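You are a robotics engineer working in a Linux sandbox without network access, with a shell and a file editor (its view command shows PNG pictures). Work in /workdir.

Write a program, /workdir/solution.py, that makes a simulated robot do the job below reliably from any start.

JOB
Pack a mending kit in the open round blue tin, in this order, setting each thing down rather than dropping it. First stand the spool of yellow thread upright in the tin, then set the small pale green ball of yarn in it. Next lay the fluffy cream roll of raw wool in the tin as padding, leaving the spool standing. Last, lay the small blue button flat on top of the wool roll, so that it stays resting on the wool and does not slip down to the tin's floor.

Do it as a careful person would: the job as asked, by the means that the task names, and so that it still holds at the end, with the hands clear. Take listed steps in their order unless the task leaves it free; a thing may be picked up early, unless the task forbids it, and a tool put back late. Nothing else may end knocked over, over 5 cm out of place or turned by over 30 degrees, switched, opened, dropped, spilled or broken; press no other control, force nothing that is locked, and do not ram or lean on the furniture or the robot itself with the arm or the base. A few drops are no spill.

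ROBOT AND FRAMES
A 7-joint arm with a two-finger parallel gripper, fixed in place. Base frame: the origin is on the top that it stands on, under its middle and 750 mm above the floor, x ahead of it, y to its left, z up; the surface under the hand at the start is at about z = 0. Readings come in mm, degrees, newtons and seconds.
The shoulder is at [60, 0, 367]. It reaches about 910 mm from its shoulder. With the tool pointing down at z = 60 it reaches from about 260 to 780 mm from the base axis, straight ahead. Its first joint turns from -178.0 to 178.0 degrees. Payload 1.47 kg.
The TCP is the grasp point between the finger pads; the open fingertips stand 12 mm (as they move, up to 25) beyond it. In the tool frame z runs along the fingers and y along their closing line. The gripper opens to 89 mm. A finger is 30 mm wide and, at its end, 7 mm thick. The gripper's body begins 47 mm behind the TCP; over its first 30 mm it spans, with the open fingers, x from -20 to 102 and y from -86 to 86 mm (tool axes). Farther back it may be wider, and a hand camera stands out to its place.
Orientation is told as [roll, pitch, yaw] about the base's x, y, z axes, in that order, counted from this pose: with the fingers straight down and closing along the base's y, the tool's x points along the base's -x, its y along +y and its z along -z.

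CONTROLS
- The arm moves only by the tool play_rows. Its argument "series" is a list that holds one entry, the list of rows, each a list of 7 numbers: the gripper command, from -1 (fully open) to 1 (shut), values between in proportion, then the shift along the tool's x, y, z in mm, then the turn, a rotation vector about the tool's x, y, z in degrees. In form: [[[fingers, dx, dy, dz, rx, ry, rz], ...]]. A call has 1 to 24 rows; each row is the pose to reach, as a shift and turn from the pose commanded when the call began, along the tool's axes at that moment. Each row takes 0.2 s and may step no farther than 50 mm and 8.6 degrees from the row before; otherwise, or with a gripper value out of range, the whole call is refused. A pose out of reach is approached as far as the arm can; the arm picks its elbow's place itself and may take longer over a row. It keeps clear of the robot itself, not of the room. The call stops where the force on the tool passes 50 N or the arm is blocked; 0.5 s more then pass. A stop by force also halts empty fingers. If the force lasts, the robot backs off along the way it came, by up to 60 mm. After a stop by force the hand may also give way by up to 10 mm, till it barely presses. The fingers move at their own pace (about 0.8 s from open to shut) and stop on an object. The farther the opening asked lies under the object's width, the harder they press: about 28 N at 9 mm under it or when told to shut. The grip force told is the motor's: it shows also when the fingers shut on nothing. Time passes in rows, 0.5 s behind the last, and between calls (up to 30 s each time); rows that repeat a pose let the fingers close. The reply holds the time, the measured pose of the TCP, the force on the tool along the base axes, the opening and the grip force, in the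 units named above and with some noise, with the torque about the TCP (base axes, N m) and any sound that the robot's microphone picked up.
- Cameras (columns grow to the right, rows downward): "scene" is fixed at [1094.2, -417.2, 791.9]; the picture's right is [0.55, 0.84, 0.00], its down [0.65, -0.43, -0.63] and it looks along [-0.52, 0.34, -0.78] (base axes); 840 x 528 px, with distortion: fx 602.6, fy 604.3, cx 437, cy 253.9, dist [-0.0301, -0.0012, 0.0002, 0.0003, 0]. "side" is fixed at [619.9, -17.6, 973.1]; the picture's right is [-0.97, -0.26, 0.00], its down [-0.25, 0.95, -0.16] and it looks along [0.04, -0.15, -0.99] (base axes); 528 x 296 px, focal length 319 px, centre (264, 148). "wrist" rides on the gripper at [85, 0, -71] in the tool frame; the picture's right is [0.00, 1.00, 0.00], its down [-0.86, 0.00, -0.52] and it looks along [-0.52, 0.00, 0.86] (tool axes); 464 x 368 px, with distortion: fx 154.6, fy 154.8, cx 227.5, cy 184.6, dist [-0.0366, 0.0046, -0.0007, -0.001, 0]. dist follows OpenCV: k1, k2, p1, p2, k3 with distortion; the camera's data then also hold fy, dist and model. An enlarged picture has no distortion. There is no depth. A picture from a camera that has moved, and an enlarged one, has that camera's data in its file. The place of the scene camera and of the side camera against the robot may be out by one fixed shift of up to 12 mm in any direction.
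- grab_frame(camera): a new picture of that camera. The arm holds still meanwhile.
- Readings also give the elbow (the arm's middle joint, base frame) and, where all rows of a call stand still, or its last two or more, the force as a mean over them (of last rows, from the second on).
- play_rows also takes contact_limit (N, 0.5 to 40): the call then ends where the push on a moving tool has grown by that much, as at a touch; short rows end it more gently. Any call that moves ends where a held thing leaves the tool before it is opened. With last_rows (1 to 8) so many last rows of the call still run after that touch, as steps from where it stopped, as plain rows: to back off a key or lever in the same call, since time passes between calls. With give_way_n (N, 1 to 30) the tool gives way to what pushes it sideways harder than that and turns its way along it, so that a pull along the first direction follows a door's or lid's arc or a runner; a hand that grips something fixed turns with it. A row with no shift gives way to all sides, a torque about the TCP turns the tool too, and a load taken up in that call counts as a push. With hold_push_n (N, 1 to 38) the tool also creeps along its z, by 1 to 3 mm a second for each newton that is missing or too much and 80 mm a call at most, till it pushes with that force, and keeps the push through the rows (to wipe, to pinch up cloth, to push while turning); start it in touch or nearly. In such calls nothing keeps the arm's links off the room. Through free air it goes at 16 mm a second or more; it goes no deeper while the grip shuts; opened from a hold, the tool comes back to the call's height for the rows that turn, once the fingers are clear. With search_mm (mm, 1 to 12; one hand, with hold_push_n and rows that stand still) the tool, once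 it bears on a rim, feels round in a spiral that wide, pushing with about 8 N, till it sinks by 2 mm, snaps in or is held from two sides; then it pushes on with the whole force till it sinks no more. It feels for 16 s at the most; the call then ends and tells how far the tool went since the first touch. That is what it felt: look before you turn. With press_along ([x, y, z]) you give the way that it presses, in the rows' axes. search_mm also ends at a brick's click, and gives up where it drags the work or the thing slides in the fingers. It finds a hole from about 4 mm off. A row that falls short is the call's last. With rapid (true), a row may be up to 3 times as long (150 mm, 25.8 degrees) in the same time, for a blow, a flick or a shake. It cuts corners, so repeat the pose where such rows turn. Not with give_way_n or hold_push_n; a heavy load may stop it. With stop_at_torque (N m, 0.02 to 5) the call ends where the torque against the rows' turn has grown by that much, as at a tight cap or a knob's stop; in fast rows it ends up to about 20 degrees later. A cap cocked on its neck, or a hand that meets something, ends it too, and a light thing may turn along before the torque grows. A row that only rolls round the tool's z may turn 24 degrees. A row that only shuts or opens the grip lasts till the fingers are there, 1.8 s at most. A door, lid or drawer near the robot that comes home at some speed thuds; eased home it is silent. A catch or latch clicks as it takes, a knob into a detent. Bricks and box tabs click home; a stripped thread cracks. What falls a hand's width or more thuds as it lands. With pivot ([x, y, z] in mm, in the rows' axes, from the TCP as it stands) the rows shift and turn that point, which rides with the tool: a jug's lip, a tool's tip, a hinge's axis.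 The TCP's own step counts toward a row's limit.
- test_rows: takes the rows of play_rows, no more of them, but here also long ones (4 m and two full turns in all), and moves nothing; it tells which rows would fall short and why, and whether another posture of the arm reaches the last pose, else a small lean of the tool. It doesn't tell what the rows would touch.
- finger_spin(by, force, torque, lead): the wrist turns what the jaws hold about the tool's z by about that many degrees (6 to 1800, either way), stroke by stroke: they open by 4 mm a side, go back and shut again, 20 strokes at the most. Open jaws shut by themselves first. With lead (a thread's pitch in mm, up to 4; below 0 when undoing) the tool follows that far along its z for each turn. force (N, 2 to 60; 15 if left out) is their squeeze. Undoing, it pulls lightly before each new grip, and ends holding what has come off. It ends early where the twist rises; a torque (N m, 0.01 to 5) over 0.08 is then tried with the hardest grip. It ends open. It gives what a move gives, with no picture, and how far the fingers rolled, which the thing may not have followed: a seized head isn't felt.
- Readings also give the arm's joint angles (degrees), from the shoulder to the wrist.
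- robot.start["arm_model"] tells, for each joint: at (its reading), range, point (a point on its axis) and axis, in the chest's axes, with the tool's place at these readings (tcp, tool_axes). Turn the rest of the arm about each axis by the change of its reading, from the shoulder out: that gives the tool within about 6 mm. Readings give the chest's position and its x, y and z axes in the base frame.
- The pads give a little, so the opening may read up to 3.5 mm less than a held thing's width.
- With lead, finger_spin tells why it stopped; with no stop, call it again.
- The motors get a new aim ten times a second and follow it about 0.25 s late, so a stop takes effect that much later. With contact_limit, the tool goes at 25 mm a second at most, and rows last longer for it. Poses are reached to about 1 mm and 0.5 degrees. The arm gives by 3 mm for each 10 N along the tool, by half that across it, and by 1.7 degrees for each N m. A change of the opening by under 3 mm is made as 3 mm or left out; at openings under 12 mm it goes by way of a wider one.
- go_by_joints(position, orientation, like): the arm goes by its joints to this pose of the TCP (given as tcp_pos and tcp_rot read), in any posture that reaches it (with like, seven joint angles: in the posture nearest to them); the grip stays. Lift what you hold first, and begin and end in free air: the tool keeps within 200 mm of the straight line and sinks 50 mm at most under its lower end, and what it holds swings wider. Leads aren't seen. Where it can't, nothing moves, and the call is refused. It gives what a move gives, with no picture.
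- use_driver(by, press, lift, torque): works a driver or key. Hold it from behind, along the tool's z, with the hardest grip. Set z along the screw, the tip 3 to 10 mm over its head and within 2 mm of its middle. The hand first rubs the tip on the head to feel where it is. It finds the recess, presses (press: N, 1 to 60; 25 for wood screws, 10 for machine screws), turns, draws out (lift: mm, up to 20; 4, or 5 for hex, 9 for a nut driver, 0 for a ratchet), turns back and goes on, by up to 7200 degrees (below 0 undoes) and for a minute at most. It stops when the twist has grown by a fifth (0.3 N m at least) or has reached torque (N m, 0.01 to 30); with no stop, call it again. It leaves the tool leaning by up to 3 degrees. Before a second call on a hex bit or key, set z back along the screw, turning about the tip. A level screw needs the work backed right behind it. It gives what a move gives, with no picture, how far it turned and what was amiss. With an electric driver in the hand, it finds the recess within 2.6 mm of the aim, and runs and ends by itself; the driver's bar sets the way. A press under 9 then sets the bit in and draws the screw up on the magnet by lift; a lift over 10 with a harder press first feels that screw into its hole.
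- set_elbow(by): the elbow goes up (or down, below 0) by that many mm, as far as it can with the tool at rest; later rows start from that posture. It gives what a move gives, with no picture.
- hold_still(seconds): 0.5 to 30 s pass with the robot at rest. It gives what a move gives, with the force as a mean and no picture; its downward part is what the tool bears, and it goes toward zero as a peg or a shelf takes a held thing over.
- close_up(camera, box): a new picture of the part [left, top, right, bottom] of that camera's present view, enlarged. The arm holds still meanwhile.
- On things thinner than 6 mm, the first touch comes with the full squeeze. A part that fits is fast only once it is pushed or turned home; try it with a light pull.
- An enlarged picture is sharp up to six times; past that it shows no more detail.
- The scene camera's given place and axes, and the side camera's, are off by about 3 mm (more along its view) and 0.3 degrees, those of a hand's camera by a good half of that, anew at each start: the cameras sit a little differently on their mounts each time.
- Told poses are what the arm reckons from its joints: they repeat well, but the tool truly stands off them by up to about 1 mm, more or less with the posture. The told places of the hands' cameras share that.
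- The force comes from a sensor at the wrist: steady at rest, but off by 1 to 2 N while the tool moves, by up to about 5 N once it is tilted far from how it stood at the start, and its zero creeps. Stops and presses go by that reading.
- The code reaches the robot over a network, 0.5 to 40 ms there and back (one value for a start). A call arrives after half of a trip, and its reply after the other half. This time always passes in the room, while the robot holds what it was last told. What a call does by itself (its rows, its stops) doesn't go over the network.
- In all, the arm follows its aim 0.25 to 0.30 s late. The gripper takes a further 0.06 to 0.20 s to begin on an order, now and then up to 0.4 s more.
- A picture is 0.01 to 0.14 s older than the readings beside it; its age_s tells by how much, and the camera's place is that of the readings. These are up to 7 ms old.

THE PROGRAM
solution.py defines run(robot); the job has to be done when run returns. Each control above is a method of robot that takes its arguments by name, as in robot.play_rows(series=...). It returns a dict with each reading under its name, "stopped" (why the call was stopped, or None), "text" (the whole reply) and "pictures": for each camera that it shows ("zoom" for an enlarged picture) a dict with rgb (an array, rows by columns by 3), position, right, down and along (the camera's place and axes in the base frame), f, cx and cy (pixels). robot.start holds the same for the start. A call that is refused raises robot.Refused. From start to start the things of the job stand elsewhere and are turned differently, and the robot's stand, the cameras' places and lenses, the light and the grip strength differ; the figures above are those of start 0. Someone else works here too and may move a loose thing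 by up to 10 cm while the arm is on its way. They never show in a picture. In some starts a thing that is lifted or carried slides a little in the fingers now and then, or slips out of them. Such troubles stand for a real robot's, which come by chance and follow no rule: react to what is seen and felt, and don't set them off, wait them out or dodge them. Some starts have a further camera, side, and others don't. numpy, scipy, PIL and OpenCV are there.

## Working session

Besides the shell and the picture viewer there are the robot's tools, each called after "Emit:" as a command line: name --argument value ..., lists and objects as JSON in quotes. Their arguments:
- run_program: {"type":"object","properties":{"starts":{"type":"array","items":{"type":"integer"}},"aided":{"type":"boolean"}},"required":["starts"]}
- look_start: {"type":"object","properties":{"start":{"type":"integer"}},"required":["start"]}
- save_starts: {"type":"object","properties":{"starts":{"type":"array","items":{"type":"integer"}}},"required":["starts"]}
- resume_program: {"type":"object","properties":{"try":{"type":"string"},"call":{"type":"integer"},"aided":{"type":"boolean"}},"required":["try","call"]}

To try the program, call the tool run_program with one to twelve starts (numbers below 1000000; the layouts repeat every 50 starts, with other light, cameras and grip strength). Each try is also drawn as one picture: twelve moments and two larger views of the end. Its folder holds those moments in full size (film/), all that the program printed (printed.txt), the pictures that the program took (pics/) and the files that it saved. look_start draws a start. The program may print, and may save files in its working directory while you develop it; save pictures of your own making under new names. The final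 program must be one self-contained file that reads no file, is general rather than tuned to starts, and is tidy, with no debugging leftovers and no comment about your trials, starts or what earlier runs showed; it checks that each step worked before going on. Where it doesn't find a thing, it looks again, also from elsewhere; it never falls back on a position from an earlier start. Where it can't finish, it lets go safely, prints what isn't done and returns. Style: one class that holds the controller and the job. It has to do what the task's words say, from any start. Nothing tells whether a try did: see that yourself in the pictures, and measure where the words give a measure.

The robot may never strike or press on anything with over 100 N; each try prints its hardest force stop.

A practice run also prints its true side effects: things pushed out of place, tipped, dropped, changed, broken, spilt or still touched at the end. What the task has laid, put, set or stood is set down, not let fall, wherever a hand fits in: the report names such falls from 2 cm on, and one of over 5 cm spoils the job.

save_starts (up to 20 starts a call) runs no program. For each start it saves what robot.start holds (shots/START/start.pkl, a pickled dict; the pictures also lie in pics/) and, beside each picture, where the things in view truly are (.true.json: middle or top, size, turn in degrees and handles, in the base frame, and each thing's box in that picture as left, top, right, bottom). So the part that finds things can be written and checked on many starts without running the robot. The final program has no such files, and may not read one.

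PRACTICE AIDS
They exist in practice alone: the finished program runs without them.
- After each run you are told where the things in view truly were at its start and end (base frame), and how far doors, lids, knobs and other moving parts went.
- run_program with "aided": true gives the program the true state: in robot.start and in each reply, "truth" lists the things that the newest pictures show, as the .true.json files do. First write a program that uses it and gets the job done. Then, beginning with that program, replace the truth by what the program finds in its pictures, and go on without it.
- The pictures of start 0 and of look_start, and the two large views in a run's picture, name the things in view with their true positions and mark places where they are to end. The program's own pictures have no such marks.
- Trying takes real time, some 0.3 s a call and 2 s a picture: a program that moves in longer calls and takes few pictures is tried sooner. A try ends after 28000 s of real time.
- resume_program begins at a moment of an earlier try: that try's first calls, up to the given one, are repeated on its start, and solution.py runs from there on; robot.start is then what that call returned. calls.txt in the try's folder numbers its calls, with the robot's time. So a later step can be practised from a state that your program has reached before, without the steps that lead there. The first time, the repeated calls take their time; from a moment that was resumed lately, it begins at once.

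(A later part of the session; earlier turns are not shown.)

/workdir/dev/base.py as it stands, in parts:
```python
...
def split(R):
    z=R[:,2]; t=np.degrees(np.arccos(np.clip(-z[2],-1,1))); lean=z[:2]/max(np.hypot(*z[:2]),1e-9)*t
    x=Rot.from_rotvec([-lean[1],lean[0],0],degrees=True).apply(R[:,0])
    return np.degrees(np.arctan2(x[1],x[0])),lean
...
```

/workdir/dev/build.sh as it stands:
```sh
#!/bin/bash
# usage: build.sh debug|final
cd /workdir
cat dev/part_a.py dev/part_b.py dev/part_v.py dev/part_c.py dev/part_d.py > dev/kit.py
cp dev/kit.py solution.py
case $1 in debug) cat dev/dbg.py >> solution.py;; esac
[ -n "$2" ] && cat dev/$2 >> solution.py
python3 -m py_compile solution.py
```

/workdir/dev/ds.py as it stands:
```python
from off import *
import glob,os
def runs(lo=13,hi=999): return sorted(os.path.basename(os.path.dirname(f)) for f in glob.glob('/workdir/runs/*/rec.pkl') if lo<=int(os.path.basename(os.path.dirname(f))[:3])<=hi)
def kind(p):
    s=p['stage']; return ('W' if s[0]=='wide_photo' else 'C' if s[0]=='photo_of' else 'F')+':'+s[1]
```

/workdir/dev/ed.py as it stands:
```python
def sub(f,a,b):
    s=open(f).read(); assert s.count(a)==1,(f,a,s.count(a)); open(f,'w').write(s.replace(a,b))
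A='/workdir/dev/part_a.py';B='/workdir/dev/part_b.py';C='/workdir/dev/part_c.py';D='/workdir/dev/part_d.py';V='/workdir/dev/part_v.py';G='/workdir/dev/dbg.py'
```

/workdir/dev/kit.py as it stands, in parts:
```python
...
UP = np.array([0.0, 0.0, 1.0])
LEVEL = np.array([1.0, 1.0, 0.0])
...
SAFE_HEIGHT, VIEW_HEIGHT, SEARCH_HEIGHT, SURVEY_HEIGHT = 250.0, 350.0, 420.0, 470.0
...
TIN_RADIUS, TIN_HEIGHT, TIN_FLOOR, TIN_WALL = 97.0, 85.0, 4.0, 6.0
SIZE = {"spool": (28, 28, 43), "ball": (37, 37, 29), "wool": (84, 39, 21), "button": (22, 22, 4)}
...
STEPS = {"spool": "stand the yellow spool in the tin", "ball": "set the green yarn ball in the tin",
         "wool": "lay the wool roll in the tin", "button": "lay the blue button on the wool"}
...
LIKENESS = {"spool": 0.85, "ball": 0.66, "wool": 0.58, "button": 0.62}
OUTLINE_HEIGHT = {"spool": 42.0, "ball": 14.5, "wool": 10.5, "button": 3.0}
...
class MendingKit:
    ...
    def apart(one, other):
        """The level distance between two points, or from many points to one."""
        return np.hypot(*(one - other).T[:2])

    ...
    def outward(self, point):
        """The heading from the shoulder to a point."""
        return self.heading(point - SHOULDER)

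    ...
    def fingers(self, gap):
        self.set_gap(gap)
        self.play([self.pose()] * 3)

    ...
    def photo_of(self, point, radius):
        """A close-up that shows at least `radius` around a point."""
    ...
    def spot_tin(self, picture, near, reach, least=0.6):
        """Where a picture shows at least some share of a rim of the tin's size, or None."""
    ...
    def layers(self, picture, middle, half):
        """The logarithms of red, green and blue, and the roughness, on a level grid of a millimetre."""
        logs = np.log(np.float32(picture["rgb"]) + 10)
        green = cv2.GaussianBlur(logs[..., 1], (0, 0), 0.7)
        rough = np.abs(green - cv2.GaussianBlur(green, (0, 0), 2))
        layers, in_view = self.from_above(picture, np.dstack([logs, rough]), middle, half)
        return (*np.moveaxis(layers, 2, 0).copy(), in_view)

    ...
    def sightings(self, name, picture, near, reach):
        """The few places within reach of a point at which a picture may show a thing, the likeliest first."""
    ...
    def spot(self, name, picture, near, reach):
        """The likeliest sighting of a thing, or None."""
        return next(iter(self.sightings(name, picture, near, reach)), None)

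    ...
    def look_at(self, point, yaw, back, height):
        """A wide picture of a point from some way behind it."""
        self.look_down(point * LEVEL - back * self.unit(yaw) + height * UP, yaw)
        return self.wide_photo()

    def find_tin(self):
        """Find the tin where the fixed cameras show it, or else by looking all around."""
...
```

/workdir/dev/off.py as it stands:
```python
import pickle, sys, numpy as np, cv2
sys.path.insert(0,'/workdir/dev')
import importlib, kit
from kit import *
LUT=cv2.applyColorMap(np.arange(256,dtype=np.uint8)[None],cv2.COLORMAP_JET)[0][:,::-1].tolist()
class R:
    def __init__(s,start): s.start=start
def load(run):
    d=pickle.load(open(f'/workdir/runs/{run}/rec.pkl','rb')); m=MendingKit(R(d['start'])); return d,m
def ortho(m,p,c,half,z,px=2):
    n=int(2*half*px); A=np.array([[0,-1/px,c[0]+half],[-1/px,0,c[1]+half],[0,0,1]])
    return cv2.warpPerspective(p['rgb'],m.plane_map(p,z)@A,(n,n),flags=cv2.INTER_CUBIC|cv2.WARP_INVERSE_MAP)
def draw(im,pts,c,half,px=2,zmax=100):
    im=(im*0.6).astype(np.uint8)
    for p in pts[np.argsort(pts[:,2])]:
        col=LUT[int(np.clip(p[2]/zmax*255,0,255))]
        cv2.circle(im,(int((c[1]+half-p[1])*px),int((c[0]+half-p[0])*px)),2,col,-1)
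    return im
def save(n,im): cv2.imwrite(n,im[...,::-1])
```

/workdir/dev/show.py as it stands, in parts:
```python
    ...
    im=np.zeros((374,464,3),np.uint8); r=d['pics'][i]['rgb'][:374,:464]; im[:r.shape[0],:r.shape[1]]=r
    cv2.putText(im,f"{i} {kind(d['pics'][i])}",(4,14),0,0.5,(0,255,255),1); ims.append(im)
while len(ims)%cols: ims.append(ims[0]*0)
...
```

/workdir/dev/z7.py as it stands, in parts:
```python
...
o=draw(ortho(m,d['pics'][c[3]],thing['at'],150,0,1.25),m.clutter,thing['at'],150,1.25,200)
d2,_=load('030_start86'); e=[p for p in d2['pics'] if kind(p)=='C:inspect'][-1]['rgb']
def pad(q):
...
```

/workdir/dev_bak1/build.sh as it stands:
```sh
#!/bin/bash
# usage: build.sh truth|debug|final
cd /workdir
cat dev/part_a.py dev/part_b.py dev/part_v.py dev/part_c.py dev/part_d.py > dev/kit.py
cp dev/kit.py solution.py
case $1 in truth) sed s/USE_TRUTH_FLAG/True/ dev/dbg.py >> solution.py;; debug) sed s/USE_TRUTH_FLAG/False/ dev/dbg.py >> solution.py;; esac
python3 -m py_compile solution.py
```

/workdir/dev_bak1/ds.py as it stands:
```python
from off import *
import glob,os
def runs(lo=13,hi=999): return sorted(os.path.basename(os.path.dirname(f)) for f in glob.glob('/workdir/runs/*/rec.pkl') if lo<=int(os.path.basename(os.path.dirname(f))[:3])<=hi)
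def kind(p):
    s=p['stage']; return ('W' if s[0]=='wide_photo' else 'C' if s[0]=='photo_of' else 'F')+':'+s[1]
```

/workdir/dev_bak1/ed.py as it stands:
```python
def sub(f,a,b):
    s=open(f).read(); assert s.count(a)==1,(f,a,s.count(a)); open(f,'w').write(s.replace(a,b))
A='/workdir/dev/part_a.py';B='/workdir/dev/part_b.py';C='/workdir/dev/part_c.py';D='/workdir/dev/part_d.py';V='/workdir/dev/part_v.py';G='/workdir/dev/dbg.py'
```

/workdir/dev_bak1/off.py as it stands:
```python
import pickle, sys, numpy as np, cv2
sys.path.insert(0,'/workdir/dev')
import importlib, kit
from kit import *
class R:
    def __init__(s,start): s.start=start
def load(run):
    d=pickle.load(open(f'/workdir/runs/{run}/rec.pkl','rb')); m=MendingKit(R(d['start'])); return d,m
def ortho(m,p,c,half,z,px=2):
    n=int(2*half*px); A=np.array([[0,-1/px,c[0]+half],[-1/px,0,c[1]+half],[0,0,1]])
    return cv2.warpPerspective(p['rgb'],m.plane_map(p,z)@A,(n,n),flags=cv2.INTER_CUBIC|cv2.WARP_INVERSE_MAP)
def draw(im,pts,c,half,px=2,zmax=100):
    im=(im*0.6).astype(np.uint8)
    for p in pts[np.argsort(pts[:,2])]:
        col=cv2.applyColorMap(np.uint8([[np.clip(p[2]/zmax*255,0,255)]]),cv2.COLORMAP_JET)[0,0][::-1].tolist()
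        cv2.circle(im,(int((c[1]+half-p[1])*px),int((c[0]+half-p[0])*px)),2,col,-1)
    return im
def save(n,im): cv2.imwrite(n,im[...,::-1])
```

Emit:
run_program --starts '[107,108,109,110,111,112,113,114,115,116,117,118]'

```text
start 107: the program ran to its end; ended at 316 s after 183 calls; force stops 0; side effects: none; picture: runs/032_start107/film.png
truly, at the start (base frame, mm): thread spool middle [706.0, 473.0, 22.0], turned -152.0 degrees; bobbin tin middle [470.0, 430.0, 43.0], turned 0.0 degrees; small green yarn ball middle [322.0, 649.0, 14.0]; roll of raw wool middle [724.0, 353.0, 11.0], turned -166.0 degrees; button middle [616.0, 198.0, 2.0], turned 54.0 degrees; sanding block middle [370.0, 290.0, 15.0], turned 4.0 degrees; warp thread middle [128.0, 425.0, 23.0]; warp thread middle [123.0, 426.0, 23.0]; warp thread middle [117.0, 428.0, 23.0]; warp thread middle [113.0, 429.0, 23.0]; warp thread middle [107.0, 430.0, 23.0]; warp thread middle [102.0, 432.0, 23.0]; wide shed stick middle [435.0, 195.0, 4.0], turned 0.0 degrees; warp thread middle [96.0, 433.0, 23.0]; warp thread middle [92.0, 434.0, 23.0]; warp thread middle [86.0, 436.0, 23.0]
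truly, at the end (base frame, mm): thread spool middle [428.0, 464.0, 26.0], turned -36.0 degrees; bobbin tin middle [470.0, 430.0, 43.0], turned 0.0 degrees; small green yarn ball middle [506.0, 385.0, 18.0]; roll of raw wool middle [493.0, 442.0, 15.0], turned -148.0 degrees; button middle [495.0, 446.0, 27.0], turned 64.0 degrees; sanding block middle [370.0, 290.0, 15.0], turned 4.0 degrees; wide shed stick middle [435.0, 195.0, 4.0], turned 0.0 degrees; waxing sponge middle [520.0, 290.0, 14.0]; warp thread middle [128.0, 425.0, 23.0]; warp thread middle [123.0, 426.0, 23.0]; warp thread middle [117.0, 428.0, 23.0]; warp thread middle [113.0, 429.0, 23.0]; warp thread middle [107.0, 430.0, 23.0]; warp thread middle [102.0, 432.0, 23.0]; white skein middle [368.0, 597.0, 19.0]; warp thread middle [96.0, 433.0, 23.0]
truly, parts that move: licker-in roller turns from 0 (shut) to 360 (open) degrees: 0 at the start, 0 to 0 on the way, 0 at the end; drum carder crank turns from 0 (shut) to 360 (open) degrees: 0 at the start, 0 to 0 on the way, 0 at the end

start 108: the program ran to its end; ended at 358 s after 201 calls; force stops 0; side effects: none; picture: runs/032_start108/film.png
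truly, at the start (base frame, mm): thread spool middle [657.0, 457.0, 22.0], turned 156.0 degrees; bobbin tin middle [420.0, 430.0, 43.0], turned 0.0 degrees; small green yarn ball middle [272.0, 649.0, 14.0]; roll of raw wool middle [654.0, 172.0, 11.0], turned -96.0 degrees; button middle [417.0, 251.0, 2.0], turned 54.0 degrees; wide shed stick middle [385.0, 195.0, 4.0], turned 0.0 degrees; sanding block middle [320.0, 290.0, 15.0], turned 4.0 degrees; waxing sponge middle [470.0, 290.0, 14.0]
truly, at the end (base frame, mm): thread spool middle [375.0, 464.0, 26.0], turned -42.0 degrees; bobbin tin middle [420.0, 430.0, 43.0], turned 0.0 degrees; small green yarn ball middle [456.0, 398.0, 18.0]; roll of raw wool middle [445.0, 456.0, 15.0], turned -130.0 degrees; button middle [450.0, 461.0, 27.0], turned 59.0 degrees; sanding block middle [320.0, 290.0, 15.0], turned 4.0 degrees; wide shed stick middle [385.0, 195.0, 4.0], turned 0.0 degrees; waxing sponge middle [470.0, 290.0, 14.0]; warp thread middle [78.0, 425.0, 23.0]; warp thread middle [73.0, 426.0, 23.0]; warp thread middle [67.0, 428.0, 23.0]; warp thread middle [63.0, 429.0, 23.0]; white skein middle [318.0, 597.0, 19.0]; warp thread middle [57.0, 430.0, 23.0]; warp thread middle [52.0, 432.0, 23.0]; thread spool middle [590.0, 435.0, 22.0], turned 0.0 degrees
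truly, parts that move: licker-in roller turns from 0 (shut) to 360 (open) degrees: 0 at the start, 0 to 0 on the way, 0 at the end; drum carder crank turns from 0 (shut) to 360 (open) degrees: 0 at the start, 0 to 0 on the way, 0 at the end

start 109: the program ran to its end; ended at 319 s after 182 calls; force stops 0; side effects: none; picture: runs/032_start109/film.png
truly, at the start (base frame, mm): thread spool middle [665.0, 487.0, 22.0], turned -58.0 degrees; bobbin tin middle [420.0, 430.0, 43.0], turned 0.0 degrees; small green yarn ball middle [272.0, 649.0, 14.0]; roll of raw wool middle [590.0, 152.0, 11.0], turned 70.0 degrees; button middle [590.0, 339.0, 2.0], turned -20.0 degrees; sanding block middle [320.0, 290.0, 15.0], turned 4.0 degrees; wide shed stick middle [385.0, 195.0, 4.0], turned 0.0 degrees; waxing sponge middle [470.0, 290.0, 14.0]; warp thread middle [78.0, 425.0, 23.0]; warp thread middle [73.0, 426.0, 23.0]; warp thread middle [67.0, 428.0, 23.0]; warp thread middle [63.0, 429.0, 23.0]; warp thread middle [57.0, 430.0, 23.0]; warp thread middle [52.0, 432.0, 23.0]; warp thread middle [46.0, 433.0, 23.0]; white skein middle [318.0, 597.0, 19.0]
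truly, at the end (base frame, mm): thread spool middle [375.0, 463.0, 26.0], turned 83.0 degrees; bobbin tin middle [420.0, 430.0, 43.0], turned 0.0 degrees; small green yarn ball middle [458.0, 389.0, 18.0]; roll of raw wool middle [449.0, 444.0, 15.0], turned 50.0 degrees; button middle [449.0, 442.0, 27.0], turned 0.0 degrees; sanding block middle [320.0, 290.0, 15.0], turned 4.0 degrees; waxing sponge middle [470.0, 290.0, 14.0]; wide shed stick middle [385.0, 195.0, 4.0], turned 0.0 degrees; warp thread middle [78.0, 425.0, 23.0]; warp thread middle [73.0, 426.0, 23.0]; warp thread middle [67.0, 428.0, 23.0]; warp thread middle [63.0, 429.0, 23.0]; white skein middle [318.0, 597.0, 19.0]; warp thread middle [57.0, 430.0, 23.0]; thread spool middle [590.0, 435.0, 22.0], turned 0.0 degrees; warp thread middle [52.0, 432.0, 23.0]
truly, parts that move: licker-in roller turns from 0 (shut) to 360 (open) degrees: 0 at the start, 0 to 0 on the way, 0 at the end; drum carder crank turns from 0 (shut) to 360 (open) degrees: 0 at the start, 0 to 0 on the way, 0 at the end

start 110: the program ran to its end; ended at 386 s after 210 calls; force stops 0; side effects: none; picture: runs/032_start110/film.png
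truly, at the start (base frame, mm): thread spool middle [722.0, 472.0, 22.0], turned 63.0 degrees; bobbin tin middle [470.0, 430.0, 43.0], turned 0.0 degrees; small green yarn ball middle [322.0, 649.0, 14.0]; roll of raw wool middle [657.0, 319.0, 11.0], turned 20.0 degrees; button middle [457.0, 298.0, 2.0], turned 140.0 degrees; waxing sponge middle [520.0, 290.0, 14.0]; sanding block middle [370.0, 290.0, 15.0], turned 4.0 degrees; wide shed stick middle [435.0, 195.0, 4.0], turned 0.0 degrees; thread spool middle [640.0, 435.0, 22.0], turned 0.0 degrees; thread spool middle [640.0, 535.0, 22.0], turned 80.0 degrees; white skein middle [368.0, 597.0, 19.0]; thick straw skein middle [494.0, 633.0, 27.0]; warp thread middle [128.0, 425.0, 23.0]; warp thread middle [123.0, 426.0, 23.0]
truly, at the end (base frame, mm): thread spool middle [428.0, 477.0, 26.0], turned -156.0 degrees; bobbin tin middle [470.0, 430.0, 43.0], turned 0.0 degrees; small green yarn ball middle [505.0, 384.0, 18.0]; roll of raw wool middle [496.0, 443.0, 15.0], turned 46.0 degrees; button middle [497.0, 442.0, 27.0], turned 87.0 degrees; sanding block middle [370.0, 290.0, 15.0], turned 4.0 degrees; wide shed stick middle [435.0, 195.0, 4.0], turned 0.0 degrees; waxing sponge middle [520.0, 290.0, 14.0]; warp thread middle [128.0, 425.0, 23.0]; warp thread middle [123.0, 426.0, 23.0]; warp thread middle [117.0, 428.0, 23.0]; warp thread middle [113.0, 429.0, 23.0]; warp thread middle [107.0, 430.0, 23.0]; warp thread middle [102.0, 432.0, 23.0]; warp thread middle [96.0, 433.0, 23.0]; white skein middle [368.0, 597.0, 19.0]
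truly, parts that move: licker-in roller turns from 0 (shut) to 360 (open) degrees: 0 at the start, 0 to 0 on the way, 0 at the end; drum carder crank turns from 0 (shut) to 360 (open) degrees: 0 at the start, 0 to 0 on the way, 0 at the end

start 111: the program ran to its end; ended at 313 s after 182 calls; force stops 0; side effects: none; picture: runs/032_start111/film.png
truly, at the start (base frame, mm): thread spool middle [704.0, 473.0, 22.0], turned 63.0 degrees; bobbin tin middle [470.0, 430.0, 43.0], turned 0.0 degrees; small green yarn ball middle [322.0, 649.0, 14.0]; roll of raw wool middle [640.0, 211.0, 11.0], turned 57.0 degrees; button middle [714.0, 227.0, 2.0], turned -103.0 degrees; sanding block middle [370.0, 290.0, 15.0], turned 4.0 degrees; wide shed stick middle [435.0, 195.0, 4.0], turned 0.0 degrees; waxing sponge middle [520.0, 290.0, 14.0]; warp thread middle [128.0, 425.0, 23.0]; warp thread middle [123.0, 426.0, 23.0]; warp thread middle [117.0, 428.0, 23.0]; warp thread middle [113.0, 429.0, 23.0]; warp thread middle [107.0, 430.0, 23.0]; warp thread middle [102.0, 432.0, 23.0]; warp thread middle [96.0, 433.0, 23.0]; warp thread middle [92.0, 434.0, 23.0]
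truly, at the end (base frame, mm): thread spool middle [426.0, 467.0, 26.0], turned 172.0 degrees; bobbin tin middle [470.0, 430.0, 43.0], turned 0.0 degrees; small green yarn ball middle [505.0, 385.0, 18.0]; roll of raw wool middle [498.0, 445.0, 15.0], turned 46.0 degrees; button middle [499.0, 443.0, 27.0], turned -114.0 degrees; sanding block middle [370.0, 290.0, 15.0], turned 4.0 degrees; wide shed stick middle [435.0, 195.0, 4.0], turned 0.0 degrees; waxing sponge middle [520.0, 290.0, 14.0]; warp thread middle [128.0, 425.0, 23.0]; warp thread middle [123.0, 426.0, 23.0]; warp thread middle [117.0, 428.0, 23.0]; warp thread middle [113.0, 429.0, 23.0]; warp thread middle [107.0, 430.0, 23.0]; warp thread middle [102.0, 432.0, 23.0]; warp thread middle [96.0, 433.0, 23.0]; white skein middle [368.0, 597.0, 19.0]
truly, parts that move: licker-in roller turns from 0 (shut) to 360 (open) degrees: 0 at the start, 0 to 0 on the way, 0 at the end; drum carder crank turns from 0 (shut) to 360 (open) degrees: 0 at the start, 0 to 0 on the way, 0 at the end

start 112: the program ran to its end; ended at 356 s after 187 calls; force stops 0; side effects: none; picture: runs/032_start112/film.png
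truly, at the start (base frame, mm): thread spool middle [670.0, 469.0, 22.0], turned 119.0 degrees; bobbin tin middle [420.0, 430.0, 43.0], turned 0.0 degrees; small green yarn ball middle [272.0, 649.0, 14.0]; roll of raw wool middle [567.0, 318.0, 11.0], turned 108.0 degrees; button middle [671.0, 262.0, 2.0], turned 163.0 degrees; warp thread middle [63.0, 429.0, 23.0]; warp thread middle [57.0, 430.0, 23.0]; warp thread middle [67.0, 428.0, 23.0]; warp thread middle [52.0, 432.0, 23.0]; warp thread middle [73.0, 426.0, 23.0]; warp thread middle [46.0, 433.0, 23.0]; warp thread middle [78.0, 425.0, 23.0]; warp thread middle [42.0, 434.0, 23.0]; warp thread middle [36.0, 436.0, 23.0]; warp thread middle [31.0, 437.0, 23.0]; warp thread middle [25.0, 435.0, 23.0]
truly, at the end (base frame, mm): thread spool middle [374.0, 461.0, 26.0], turned -87.0 degrees; bobbin tin middle [420.0, 430.0, 43.0], turned 0.0 degrees; small green yarn ball middle [456.0, 388.0, 18.0]; roll of raw wool middle [445.0, 462.0, 15.0], turned 31.0 degrees; button middle [447.0, 463.0, 27.0], turned -107.0 degrees; sanding block middle [320.0, 290.0, 15.0], turned 4.0 degrees; wide shed stick middle [385.0, 195.0, 4.0], turned 0.0 degrees; waxing sponge middle [470.0, 290.0, 14.0]; warp thread middle [78.0, 425.0, 23.0]; warp thread middle [73.0, 426.0, 23.0]; warp thread middle [67.0, 428.0, 23.0]; warp thread middle [63.0, 429.0, 23.0]; white skein middle [318.0, 597.0, 19.0]; warp thread middle [57.0, 430.0, 23.0]; warp thread middle [52.0, 432.0, 23.0]; thread spool middle [590.0, 435.0, 22.0], turned 0.0 degrees
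truly, parts that move: licker-in roller turns from 0 (shut) to 360 (open) degrees: 0 at the start, 0 to 0 on the way, 0 at the end; drum carder crank turns from 0 (shut) to 360 (open) degrees: 0 at the start, 0 to 0 on the way, 0 at the end

start 113: the program ran to its end; ended at 392 s after 227 calls; force stops 0; side effects: none; picture: runs/032_start113/film.png
truly, at the start (base frame, mm): thread spool middle [618.0, 485.0, 22.0], turned 40.0 degrees; bobbin tin middle [420.0, 430.0, 43.0], turned 0.0 degrees; small green yarn ball middle [272.0, 649.0, 14.0]; roll of raw wool middle [659.0, 243.0, 11.0], turned -13.0 degrees; button middle [672.0, 448.0, 2.0], turned 49.0 degrees; warp thread middle [78.0, 425.0, 23.0]; warp thread middle [73.0, 426.0, 23.0]; warp thread middle [67.0, 428.0, 23.0]; warp thread middle [63.0, 429.0, 23.0]; warp thread middle [57.0, 430.0, 23.0]; warp thread middle [52.0, 432.0, 23.0]; warp thread middle [46.0, 433.0, 23.0]; warp thread middle [42.0, 434.0, 23.0]; warp thread middle [36.0, 436.0, 23.0]; warp thread middle [31.0, 437.0, 23.0]; warp thread middle [25.0, 435.0, 23.0]
truly, at the end (base frame, mm): thread spool middle [374.0, 465.0, 26.0], turned -144.0 degrees; bobbin tin middle [420.0, 430.0, 43.0], turned 0.0 degrees; small green yarn ball middle [456.0, 402.0, 18.0]; roll of raw wool middle [433.0, 459.0, 15.0], turned 50.0 degrees; button middle [428.0, 453.0, 27.0], turned 62.0 degrees; sanding block middle [320.0, 290.0, 15.0], turned 4.0 degrees; wide shed stick middle [385.0, 195.0, 4.0], turned 0.0 degrees; waxing sponge middle [470.0, 290.0, 14.0]; warp thread middle [78.0, 425.0, 23.0]; warp thread middle [73.0, 426.0, 23.0]; warp thread middle [67.0, 428.0, 23.0]; warp thread middle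 [63.0, 429.0, 23.0]; white skein middle [318.0, 597.0, 19.0]; warp thread middle [57.0, 430.0, 23.0]; warp thread middle [52.0, 432.0, 23.0]; thread spool middle [590.0, 435.0, 22.0], turned 0.0 degrees
truly, parts that move: licker-in roller turns from 0 (shut) to 360 (open) degrees: 0 at the start, 0 to 0 on the way, 0 at the end; drum carder crank turns from 0 (shut) to 360 (open) degrees: 0 at the start, 0 to 0 on the way, 0 at the end

start 114: the program ran to its end; ended at 347 s after 204 calls; force stops 0; side effects: none; picture: runs/032_start114/film.png
truly, at the start (base frame, mm): thread spool middle [632.0, 484.0, 22.0], turned 68.0 degrees; bobbin tin middle [420.0, 430.0, 43.0], turned 0.0 degrees; small green yarn ball middle [272.0, 649.0, 14.0]; roll of raw wool middle [643.0, 355.0, 11.0], turned -106.0 degrees; button middle [659.0, 274.0, 2.0], turned 90.0 degrees; waxing sponge middle [470.0, 290.0, 14.0]; wide shed stick middle [385.0, 195.0, 4.0], turned 0.0 degrees; sanding block middle [320.0, 290.0, 15.0], turned 4.0 degrees; thread spool middle [590.0, 435.0, 22.0], turned 0.0 degrees
truly, at the end (base frame, mm): thread spool middle [372.0, 464.0, 26.0], turned -160.0 degrees; bobbin tin middle [420.0, 430.0, 43.0], turned 0.0 degrees; small green yarn ball middle [456.0, 387.0, 18.0]; roll of raw wool middle [447.0, 448.0, 15.0], turned 50.0 degrees; button middle [445.0, 446.0, 27.0], turned 2.0 degrees; sanding block middle [320.0, 290.0, 15.0], turned 4.0 degrees; wide shed stick middle [385.0, 195.0, 4.0], turned 0.0 degrees; waxing sponge middle [470.0, 290.0, 14.0]; warp thread middle [78.0, 425.0, 23.0]; warp thread middle [73.0, 426.0, 23.0]; warp thread middle [67.0, 428.0, 23.0]; warp thread middle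 [63.0, 429.0, 23.0]; white skein middle [318.0, 597.0, 19.0]; warp thread middle [57.0, 430.0, 23.0]; warp thread middle [52.0, 432.0, 23.0]; thread spool middle [590.0, 435.0, 22.0], turned 0.0 degrees
truly, parts that move: licker-in roller turns from 0 (shut) to 360 (open) degrees: 0 at the start, 0 to 0 on the way, 0 at the end; drum carder crank turns from 0 (shut) to 360 (open) degrees: 0 at the start, 0 to 0 on the way, 0 at the end

start 115: the program ran to its end; ended at 429 s after 252 calls; force stops 0; side effects: wool roll is still touched; picture: runs/032_start115/film.png
truly, at the start (base frame, mm): thread spool middle [709.0, 467.0, 22.0], turned 73.0 degrees; bobbin tin middle [470.0, 430.0, 43.0], turned 0.0 degrees; small green yarn ball middle [322.0, 649.0, 14.0]; roll of raw wool middle [676.0, 344.0, 11.0], turned -3.0 degrees; button middle [608.0, 477.0, 2.0], turned 73.0 degrees; sanding block middle [370.0, 290.0, 15.0], turned 4.0 degrees; waxing sponge middle [520.0, 290.0, 14.0]; wide shed stick middle [435.0, 195.0, 4.0], turned 0.0 degrees; warp thread middle [128.0, 425.0, 23.0]; warp thread middle [123.0, 426.0, 23.0]; warp thread middle [117.0, 428.0, 23.0]; warp thread middle [113.0, 429.0, 23.0]; warp thread middle [107.0, 430.0, 23.0]; warp thread middle [102.0, 432.0, 23.0]; white skein middle [368.0, 597.0, 19.0]; warp thread middle [96.0, 433.0, 23.0]
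truly, at the end (base frame, mm): thread spool middle [425.0, 466.0, 26.0], turned -138.0 degrees; bobbin tin middle [470.0, 430.0, 43.0], turned 0.0 degrees; small green yarn ball middle [503.0, 395.0, 18.0]; roll of raw wool middle [222.0, 335.0, 283.0], turned 64.0 degrees; button middle [220.0, 330.0, 294.0], turned 99.0 degrees; warp thread middle [128.0, 425.0, 23.0]; warp thread middle [123.0, 426.0, 23.0]; warp thread middle [117.0, 428.0, 23.0]; warp thread middle [113.0, 429.0, 23.0]; warp thread middle [107.0, 430.0, 23.0]; warp thread middle [102.0, 432.0, 23.0]; warp thread middle [96.0, 433.0, 23.0]; warp thread middle [92.0, 434.0, 23.0]; sanding block middle [370.0, 290.0, 15.0], turned 4.0 degrees; warp thread middle [86.0, 436.0, 23.0]; warp thread middle [81.0, 437.0, 23.0]
truly, parts that move: licker-in roller turns from 0 (shut) to 360 (open) degrees: 0 at the start, 0 to 0 on the way, 0 at the end; drum carder crank turns from 0 (shut) to 360 (open) degrees: 0 at the start, 0 to 0 on the way, 0 at the end
Stopped: the button was not found
Not done: lay the blue button on the wool

start 116: the program ran to its end; ended at 339 s after 188 calls; force stops 0; side effects: none; picture: runs/032_start116/film.png
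truly, at the start (base frame, mm): thread spool middle [658.0, 459.0, 22.0], turned 127.0 degrees; bobbin tin middle [420.0, 430.0, 43.0], turned 0.0 degrees; small green yarn ball middle [272.0, 649.0, 14.0]; roll of raw wool middle [631.0, 354.0, 11.0], turned 91.0 degrees; button middle [628.0, 272.0, 2.0], turned 46.0 degrees; warp thread middle [78.0, 425.0, 23.0]; warp thread middle [73.0, 426.0, 23.0]; warp thread middle [67.0, 428.0, 23.0]; warp thread middle [63.0, 429.0, 23.0]; warp thread middle [57.0, 430.0, 23.0]; warp thread middle [52.0, 432.0, 23.0]; warp thread middle [46.0, 433.0, 23.0]; warp thread middle [42.0, 434.0, 23.0]; warp thread middle [36.0, 436.0, 23.0]; warp thread middle [31.0, 437.0, 23.0]; warp thread middle [25.0, 435.0, 23.0]
truly, at the end (base frame, mm): thread spool middle [374.0, 464.0, 26.0], turned -70.0 degrees; bobbin tin middle [420.0, 430.0, 43.0], turned 0.0 degrees; small green yarn ball middle [458.0, 388.0, 18.0]; roll of raw wool middle [447.0, 446.0, 15.0], turned 50.0 degrees; button middle [447.0, 442.0, 27.0], turned 74.0 degrees; sanding block middle [320.0, 290.0, 15.0], turned 4.0 degrees; wide shed stick middle [385.0, 195.0, 4.0], turned 0.0 degrees; waxing sponge middle [470.0, 290.0, 14.0]; warp thread middle [78.0, 425.0, 23.0]; warp thread middle [73.0, 426.0, 23.0]; warp thread middle [67.0, 428.0, 23.0]; warp thread middle [63.0, 429.0, 23.0]; white skein middle [318.0, 597.0, 19.0]; warp thread middle [57.0, 430.0, 23.0]; warp thread middle [52.0, 432.0, 23.0]; thread spool middle [590.0, 435.0, 22.0], turned 0.0 degrees
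truly, parts that move: licker-in roller turns from 0 (shut) to 360 (open) degrees: 0 at the start, 0 to 0 on the way, 0 at the end; drum carder crank turns from 0 (shut) to 360 (open) degrees: 0 at the start, 0 to 0 on the way, 0 at the end

start 117: the program ran to its end; ended at 307 s after 178 calls; force stops 0; side effects: none; picture: runs/032_start117/film.png
truly, at the start (base frame, mm): thread spool middle [705.0, 476.0, 22.0], turned 100.0 degrees; bobbin tin middle [470.0, 430.0, 43.0], turned 0.0 degrees; small green yarn ball middle [322.0, 649.0, 14.0]; roll of raw wool middle [726.0, 380.0, 11.0], turned -169.0 degrees; button middle [674.0, 238.0, 2.0], turned 10.0 degrees; waxing sponge middle [520.0, 290.0, 14.0]; sanding block middle [370.0, 290.0, 15.0], turned 4.0 degrees; wide shed stick middle [435.0, 195.0, 4.0], turned 0.0 degrees; thread spool middle [640.0, 435.0, 22.0], turned 0.0 degrees; thread spool middle [640.0, 535.0, 22.0], turned 80.0 degrees; white skein middle [368.0, 597.0, 19.0]; thick straw skein middle [494.0, 633.0, 27.0]; warp thread middle [128.0, 425.0, 23.0]; warp thread middle [123.0, 426.0, 23.0]; warp thread middle [117.0, 428.0, 23.0]; small red skein middle [463.0, 639.0, 8.0]
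truly, at the end (base frame, mm): thread spool middle [426.0, 466.0, 26.0], turned -136.0 degrees; bobbin tin middle [470.0, 430.0, 43.0], turned 0.0 degrees; small green yarn ball middle [505.0, 396.0, 18.0]; roll of raw wool middle [492.0, 455.0, 15.0], turned -143.0 degrees; button middle [498.0, 458.0, 27.0], turned 25.0 degrees; sanding block middle [370.0, 290.0, 15.0], turned 4.0 degrees; wide shed stick middle [435.0, 195.0, 4.0], turned 0.0 degrees; waxing sponge middle [520.0, 290.0, 14.0]; warp thread middle [128.0, 425.0, 23.0]; warp thread middle [123.0, 426.0, 23.0]; warp thread middle [117.0, 428.0, 23.0]; warp thread middle [113.0, 429.0, 23.0]; warp thread middle [107.0, 430.0, 23.0]; warp thread middle [102.0, 432.0, 23.0]; white skein middle [368.0, 597.0, 19.0]; warp thread middle [96.0, 433.0, 23.0]
truly, parts that move: licker-in roller turns from 0 (shut) to 360 (open) degrees: 0 at the start, 0 to 0 on the way, 0 at the end; drum carder crank turns from 0 (shut) to 360 (open) degrees: 0 at the start, 0 to 0 on the way, 0 at the end

start 118: the program ran to its end; ended at 314 s after 177 calls; force stops 0; side effects: none; picture: runs/032_start118/film.png
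truly, at the start (base frame, mm): thread spool middle [668.0, 485.0, 22.0], turned 40.0 degrees; bobbin tin middle [470.0, 430.0, 43.0], turned 0.0 degrees; small green yarn ball middle [322.0, 649.0, 14.0]; roll of raw wool middle [657.0, 271.0, 11.0], turned 40.0 degrees; button middle [634.0, 179.0, 2.0], turned 161.0 degrees; sanding block middle [370.0, 290.0, 15.0], turned 4.0 degrees; warp thread middle [128.0, 425.0, 23.0]; warp thread middle [123.0, 426.0, 23.0]; warp thread middle [117.0, 428.0, 23.0]; warp thread middle [113.0, 429.0, 23.0]; warp thread middle [107.0, 430.0, 23.0]; warp thread middle [102.0, 432.0, 23.0]; waxing sponge middle [520.0, 290.0, 14.0]; white skein middle [368.0, 597.0, 19.0]; warp thread middle [96.0, 433.0, 23.0]; warp thread middle [92.0, 434.0, 23.0]
truly, at the end (base frame, mm): thread spool middle [426.0, 466.0, 26.0], turned 145.0 degrees; bobbin tin middle [470.0, 430.0, 43.0], turned 0.0 degrees; small green yarn ball middle [503.0, 399.0, 18.0]; roll of raw wool middle [498.0, 456.0, 15.0], turned 46.0 degrees; button middle [498.0, 454.0, 27.0], turned 178.0 degrees; sanding block middle [370.0, 290.0, 15.0], turned 4.0 degrees; wide shed stick middle [435.0, 195.0, 4.0], turned 0.0 degrees; waxing sponge middle [520.0, 290.0, 14.0]; warp thread middle [128.0, 425.0, 23.0]; warp thread middle [123.0, 426.0, 23.0]; warp thread middle [117.0, 428.0, 23.0]; warp thread middle [113.0, 429.0, 23.0]; warp thread middle [107.0, 430.0, 23.0]; warp thread middle [102.0, 432.0, 23.0]; white skein middle [368.0, 597.0, 19.0]; warp thread middle [96.0, 433.0, 23.0]
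truly, parts that move: licker-in roller turns from 0 (shut) to 360 (open) degrees: 0 at the start, 0 to 0 on the way, 0 at the end; drum carder crank turns from 0 (shut) to 360 (open) degrees: 0 at the start, 0 to 0 on the way, 0 at the end
```

```bash
cd /workdir; awk '$1>225' runs/032_start115/log.txt | grep -v "  tin" | sed -E 's/  +/ /g; s/yaw-out/y/; s/ cpu.*//' | cut -c1-150 | head -24; cd dev; python3 - <<'E'
from ds import *
d,m=load('032_start115')
idx=[p['idx'] for p in d['pics'] if kind(p) in('C:inspect','C:tin_stays')]; print(idx,[(kind(d['pics'][i]),d['pics'][i]['time']) for i in idx[-4:]])
ims=[]
for i in idx[-3:]+[idx[-1]-1]:
    im=np.zeros((374,464,3),np.uint8); q=d['pics'][i]['rgb'][:374,:464]; im[:q.shape[0],:q.shape[1]]=q
    cv2.putText(im,f"{i} {kind(d['pics'][i])}",(4,14),0,0.5,(0,255,255),1); ims.append(im)
save('m1.png',np.hstack(ims))
E
```

```text
241.8 touch -0.8
245.0 PUT wool True [497. 455.3 4. ] 
251.3 spot spool pic 41 90 [425.8 464.6 4. ] 0 sure n 1
251.3 spot ball pic 41 90 [504.2 395.9 4. ] 5 sure n 1
251.3 spot wool pic 41 90 [495.2 451.3 4. ] 48 sure n 2
251.3 INSPECT ['spool', 'ball', 'wool']
251.3 spot button pic 0 400 NONE
254.9 spot button pic 42 400 NONE
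257.8 spot button pic 43 400 [607.7 476.2 0. ] 0 sure n 1
260.1 spot button pic 44 130 [608. 476.1 0. ] 0 sure n 1
260.1 spot button pic 45 15 [608. 475.7 0. ] 0 sure n 1
268.7 way button y 0 lean 6 gap 34 cost 0.1 total 0.1 least 9.8 spare 10 [612.3 479.4 26.4] lift 40 back 0
281.9 spot button pic 53 10 [609.9 477. 0. ] 0 sure n 1
287.7 touch -0.1
291.5 PICK button True gap 21.8 
291.5 way button y 2 lean 6 gap 32 cost 0.0 total 0.0 least 16.3 spare 111 [499.1 455.6 51.4] lift 40 back 0
307.4 touch 0.5
310.8 PUT button True [495.2 451.3 25. ] 
316.9 spot spool pic 56 90 [425.8 464.9 4. ] 0 sure n 1
316.9 spot ball pic 56 90 [504. 396.3 4. ] 6 sure n 1
316.9 spot wool pic 56 90 [492.2 419.1 4. ] 120 sure n 2
316.9 spot button pic 56 90 [495.6 451.1 25. ] 0 sure n 1
316.9 INSPECT ['spool', 'ball', 'wool']
319.9 spot button pic 57 130 [501.2 456.7 4. ] 0 sure n 1
[13, 15, 26, 28, 39, 41, 54, 56] [('C:tin_stays', 231.2), ('C:inspect', 251.3), ('C:tin_stays', 297.1), ('C:inspect', 316.9)]
```

View /workdir/dev/m1.png

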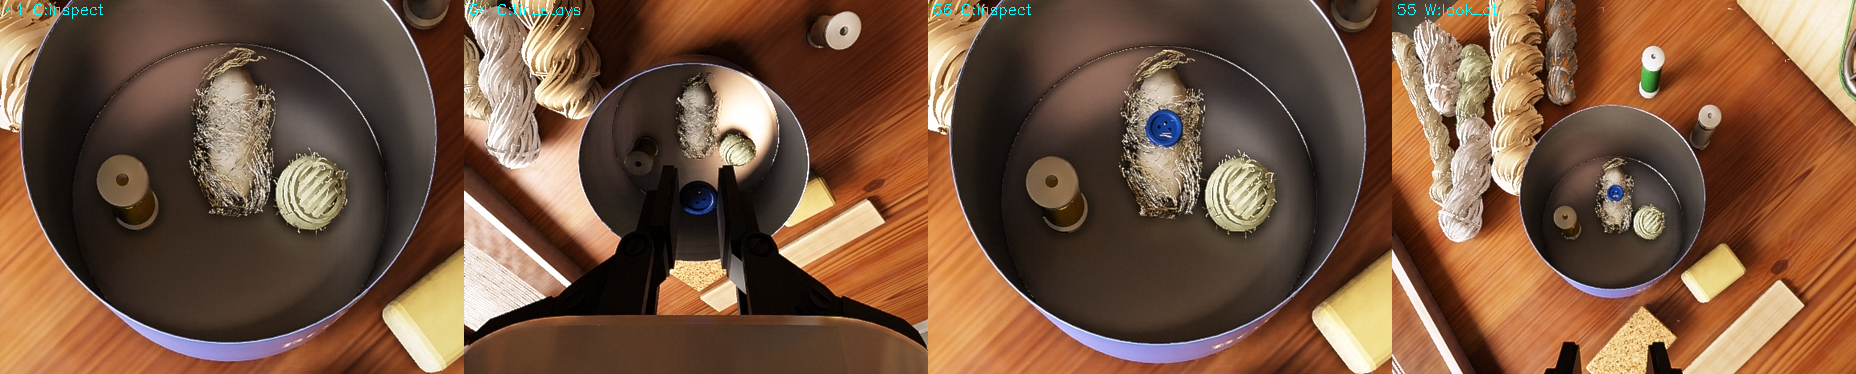

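```bash
cd /workdir/dev; export OMP_NUM_THREADS=1 OPENBLAS_NUM_THREADS=1; cat >> ed.py <<'E'
def anyf(a,b):
    for f in (A,B,C,D,V,G):
        if a in open(f).read(): return sub(f,a,b)
    raise SystemExit('missing: '+a)
E
python3 - <<'E'
from ed import *
anyf('''    def sightings(self, name, picture, near, reach):
        """The few''','''    def sightings(self, name, picture, near, reach, least=0.75):
        """The few''')
anyf("            if scores[pixel] > 0.75 * LIKENESS[name]:","            if scores[pixel] > least * LIKENESS[name]:")
anyf('''    def spot(self, name, picture, near, reach):
        """The likeliest sighting of a thing, or None."""
        return next(iter(self.sightings(name, picture, near, reach)), None)''','''    def spot(self, name, picture, near, reach, **options):
        """The likeliest sighting of a thing, or None."""
        return next(iter(self.sightings(name, picture, near, reach, **options)), None)''')
anyf('''        wide = self.look_at(self.tin, self.outward(self.tin), 130, VIEW_HEIGHT)
        tin = self.spot_tin(wide, self.tin, 130)
        self.tin = self.find_tin() if tin is None else tin
        close = self.photo_of(self.tin + 20 * UP, 105)
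        for name in [name for name in STEPS if name in self.packed]:
            near = self.tin + (TIN_FLOOR + (SIZE["wool"][2] if name == "button" else 0)) * UP
            thing = self.spot(name, close, near, 90) or self.spot(name, wide, near, 90)
''','''        tin = self.spot_tin(self.look_at(self.tin, self.outward(self.tin), 130, VIEW_HEIGHT), self.tin, 130)
        self.tin = self.find_tin() if tin is None else tin
        picture = self.photo_of(self.tin + 20 * UP, 105)
        for name in [name for name in STEPS if name in self.packed]:
            floor = (TIN_FLOOR + (SIZE["wool"][2] if name == "button" else 0)) * UP
            thing = (self.spot(name, picture, self.packed[name]["at"] * LEVEL + floor, 14, least=0.65)
                     or self.spot(name, picture, self.tin + floor, 90))
''')
anyf('''            self.fingers(self.held["gap"])
''','''            self.fingers(max(self.held["gap"], self.state["finger_gap"] + 10))
''')
anyf("    def sightings(s,name,picture,near,reach):","    def sightings(s,name,picture,near,reach,**k):")
anyf("f=super().sightings(name,picture,near,reach);","f=super().sightings(name,picture,near,reach,**k);")
E
./build.sh debug; cat > z11.py <<'E'
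from ds import *
import re
from multiprocessing import Pool
cv2.setNumThreads(1)
def one(r):
    d,m=load(r); log=open(f'/workdir/runs/{r}/log.txt').read().split('\n'); out=[]
    t=[re.search(r'tin pic \S+ 20 \[\s*([-\d.]+)\s+([-\d.]+)',l) for l in log]; t=[[float(g[1]),float(g[2]),0] for g in t if g]
    if not t: return []
    m.tin=np.mean(t,0); puts=[]; last=None
    for l in log:
        g=re.match(r'[\d.]+ way (\w+) yaw-out (\S+) .*spare \S+ \[\s*([-\d.]+)\s+([-\d.]+)',l)
        if g: last=float(g[2])+m.outward(np.array([float(g[3]),float(g[4]),0]))
        g=re.match(r'([\d.]+) PUT (\w+) True \[\s*([-\d.]+)\s+([-\d.]+)\s+([-\d.]+)',l)
        if g: puts.append((float(g[1]),g[2],np.array([float(g[k]) for k in (3,4,5)]),last))
    for p in d['pics']:
        if kind(p)=='C:inspect':
            now={n:(at,y) for t,n,at,y in puts if t<p.get('time',0)}
            for n,(at,y) in now.items():
                s=m.spot(n,p,at,14,least=0.65)
                *L,iv=m.layers(p,at+OUTLINE_HEIGHT[n]*UP,69); sc=np.array(getattr(m,'match_'+n)(*L)).max(0)[55:84,55:84].max()
                out.append((n,r,p['idx'],sc,m.apart(s['at'],at) if s else 99,abs((s['yaw']-y+90)%180-90) if s and n=='wool' else 0))
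    return out
with Pool(2) as P: res=sum(P.map(one,runs(20),1),[])
for n in STEPS:
    v=[x for x in res if x[0]==n]; a=np.array([x[3:] for x in v])
    print(n,len(v),'score',np.percentile(a[:,0],[0,2,10,50]).round(2),'off',np.percentile(a[:,1],[50,90,98,100]).round(1),'yaw',np.percentile(a[:,2],[50,90,98,100]).round(0))
    for k in (3,4): print('   ',[(x[1],x[2],round(float(x[k]),2)) for x in sorted(v,key=lambda x:x[k] if k==3 else -x[k])[:4]])
E
timeout 570 python3 z11.py
```

```text
spool 320 score [0.02 0.9  0.92 0.95] off [ 1.8  4.3  4.9 99. ] yaw [0. 0. 0. 0.]
    [('031_start86', 29, 0.02), ('030_start76', 54, 0.89), ('030_start76', 41, 0.89), ('023_start75', 54, 0.89)]
    [('031_start86', 29, 99.0), ('032_start107', 15, 5.5), ('028_start59', 55, 5.42), ('028_start59', 42, 5.4)]
ball 239 score [0.7  0.72 0.78 0.82] off [1.8 3.4 5.1 6.6] yaw [0. 0. 0. 0.]
    [('028_start61', 54, 0.7), ('028_start61', 28, 0.71), ('028_start61', 41, 0.72), ('030_start79', 54, 0.72)]
    [('023_start54', 28, 6.57), ('023_start54', 54, 6.46), ('023_start54', 41, 6.39), ('021_start28', 32, 5.23)]
wool 153 score [0.53 0.55 0.59 0.65] off [2.6 5.6 7.7 8.7] yaw [ 2.  9. 12. 17.]
    [('028_start62', 56, 0.53), ('028_start62', 43, 0.53), ('031_start86', 70, 0.54), ('031_start86', 57, 0.55)]
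    [('029_start72', 41, 8.74), ('029_start72', 54, 8.71), ('030_start87', 68, 7.94), ('021_start32', 42, 7.7)]
button 75 score [0.73 0.73 0.76 0.78] off [1.  1.7 2.9 3.7] yaw [0. 0. 0. 0.]
    [('031_start86', 70, 0.73), ('028_start62', 56, 0.73), ('028_start60', 75, 0.74), ('020_start24', 42, 0.75)]
    [('031_start86', 70, 3.72), ('028_start56', 106, 3.11), ('023_start81', 69, 2.62), ('022_start38', 68, 2.4)]
```

```bash
cd /workdir; for s in 108 110 113 114; do echo == $s; grep -E "STOP|SHORT|False|NO WAY|touch (None|[2-9]|-[2-9]|1[0-9])" runs/032_start$s/log.txt | cut -c1-140 | head -6; done; grep -c . runs/032_start113/log.txt; grep -E "way|INSPECT" runs/032_start113/log.txt | sed -E 's/  +/ /g; s/yaw-out/y/; s/ lift.*//' | tail -7; cp dev/part_*.py dev_bak3/
```

```text
== 108
== 110
310.9 PICK button False gap 30.0 
== 113
62.2 PICK spool False gap 44.0 
== 114
277.4 PICK button False gap 33.9 
87
240.0 INSPECT ['spool', 'ball']
258.1 way wool y -34 lean 24 gap 59 cost 1.9 total 1.9 least 9.7 spare 126 [671.5 240.3 30. ]
279.3 way wool y -1 lean 24 gap 49 cost 1.7 total 3.5 least 12.2 spare 193 [441.6 467.9 34. ]
316.7 INSPECT ['spool', 'ball', 'wool']
330.2 way button y 120 lean 33 gap 34 cost 5.4 total 13.2 least 6.6 spare 6 [671. 448.4 29.1]
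359.4 way button y 118 lean 33 gap 32 cost 6.3 total 8.4 least 5.5 spare 176 [427.7 453.3 54.1]
391.5 INSPECT ['spool', 'ball', 'wool', 'button']
```

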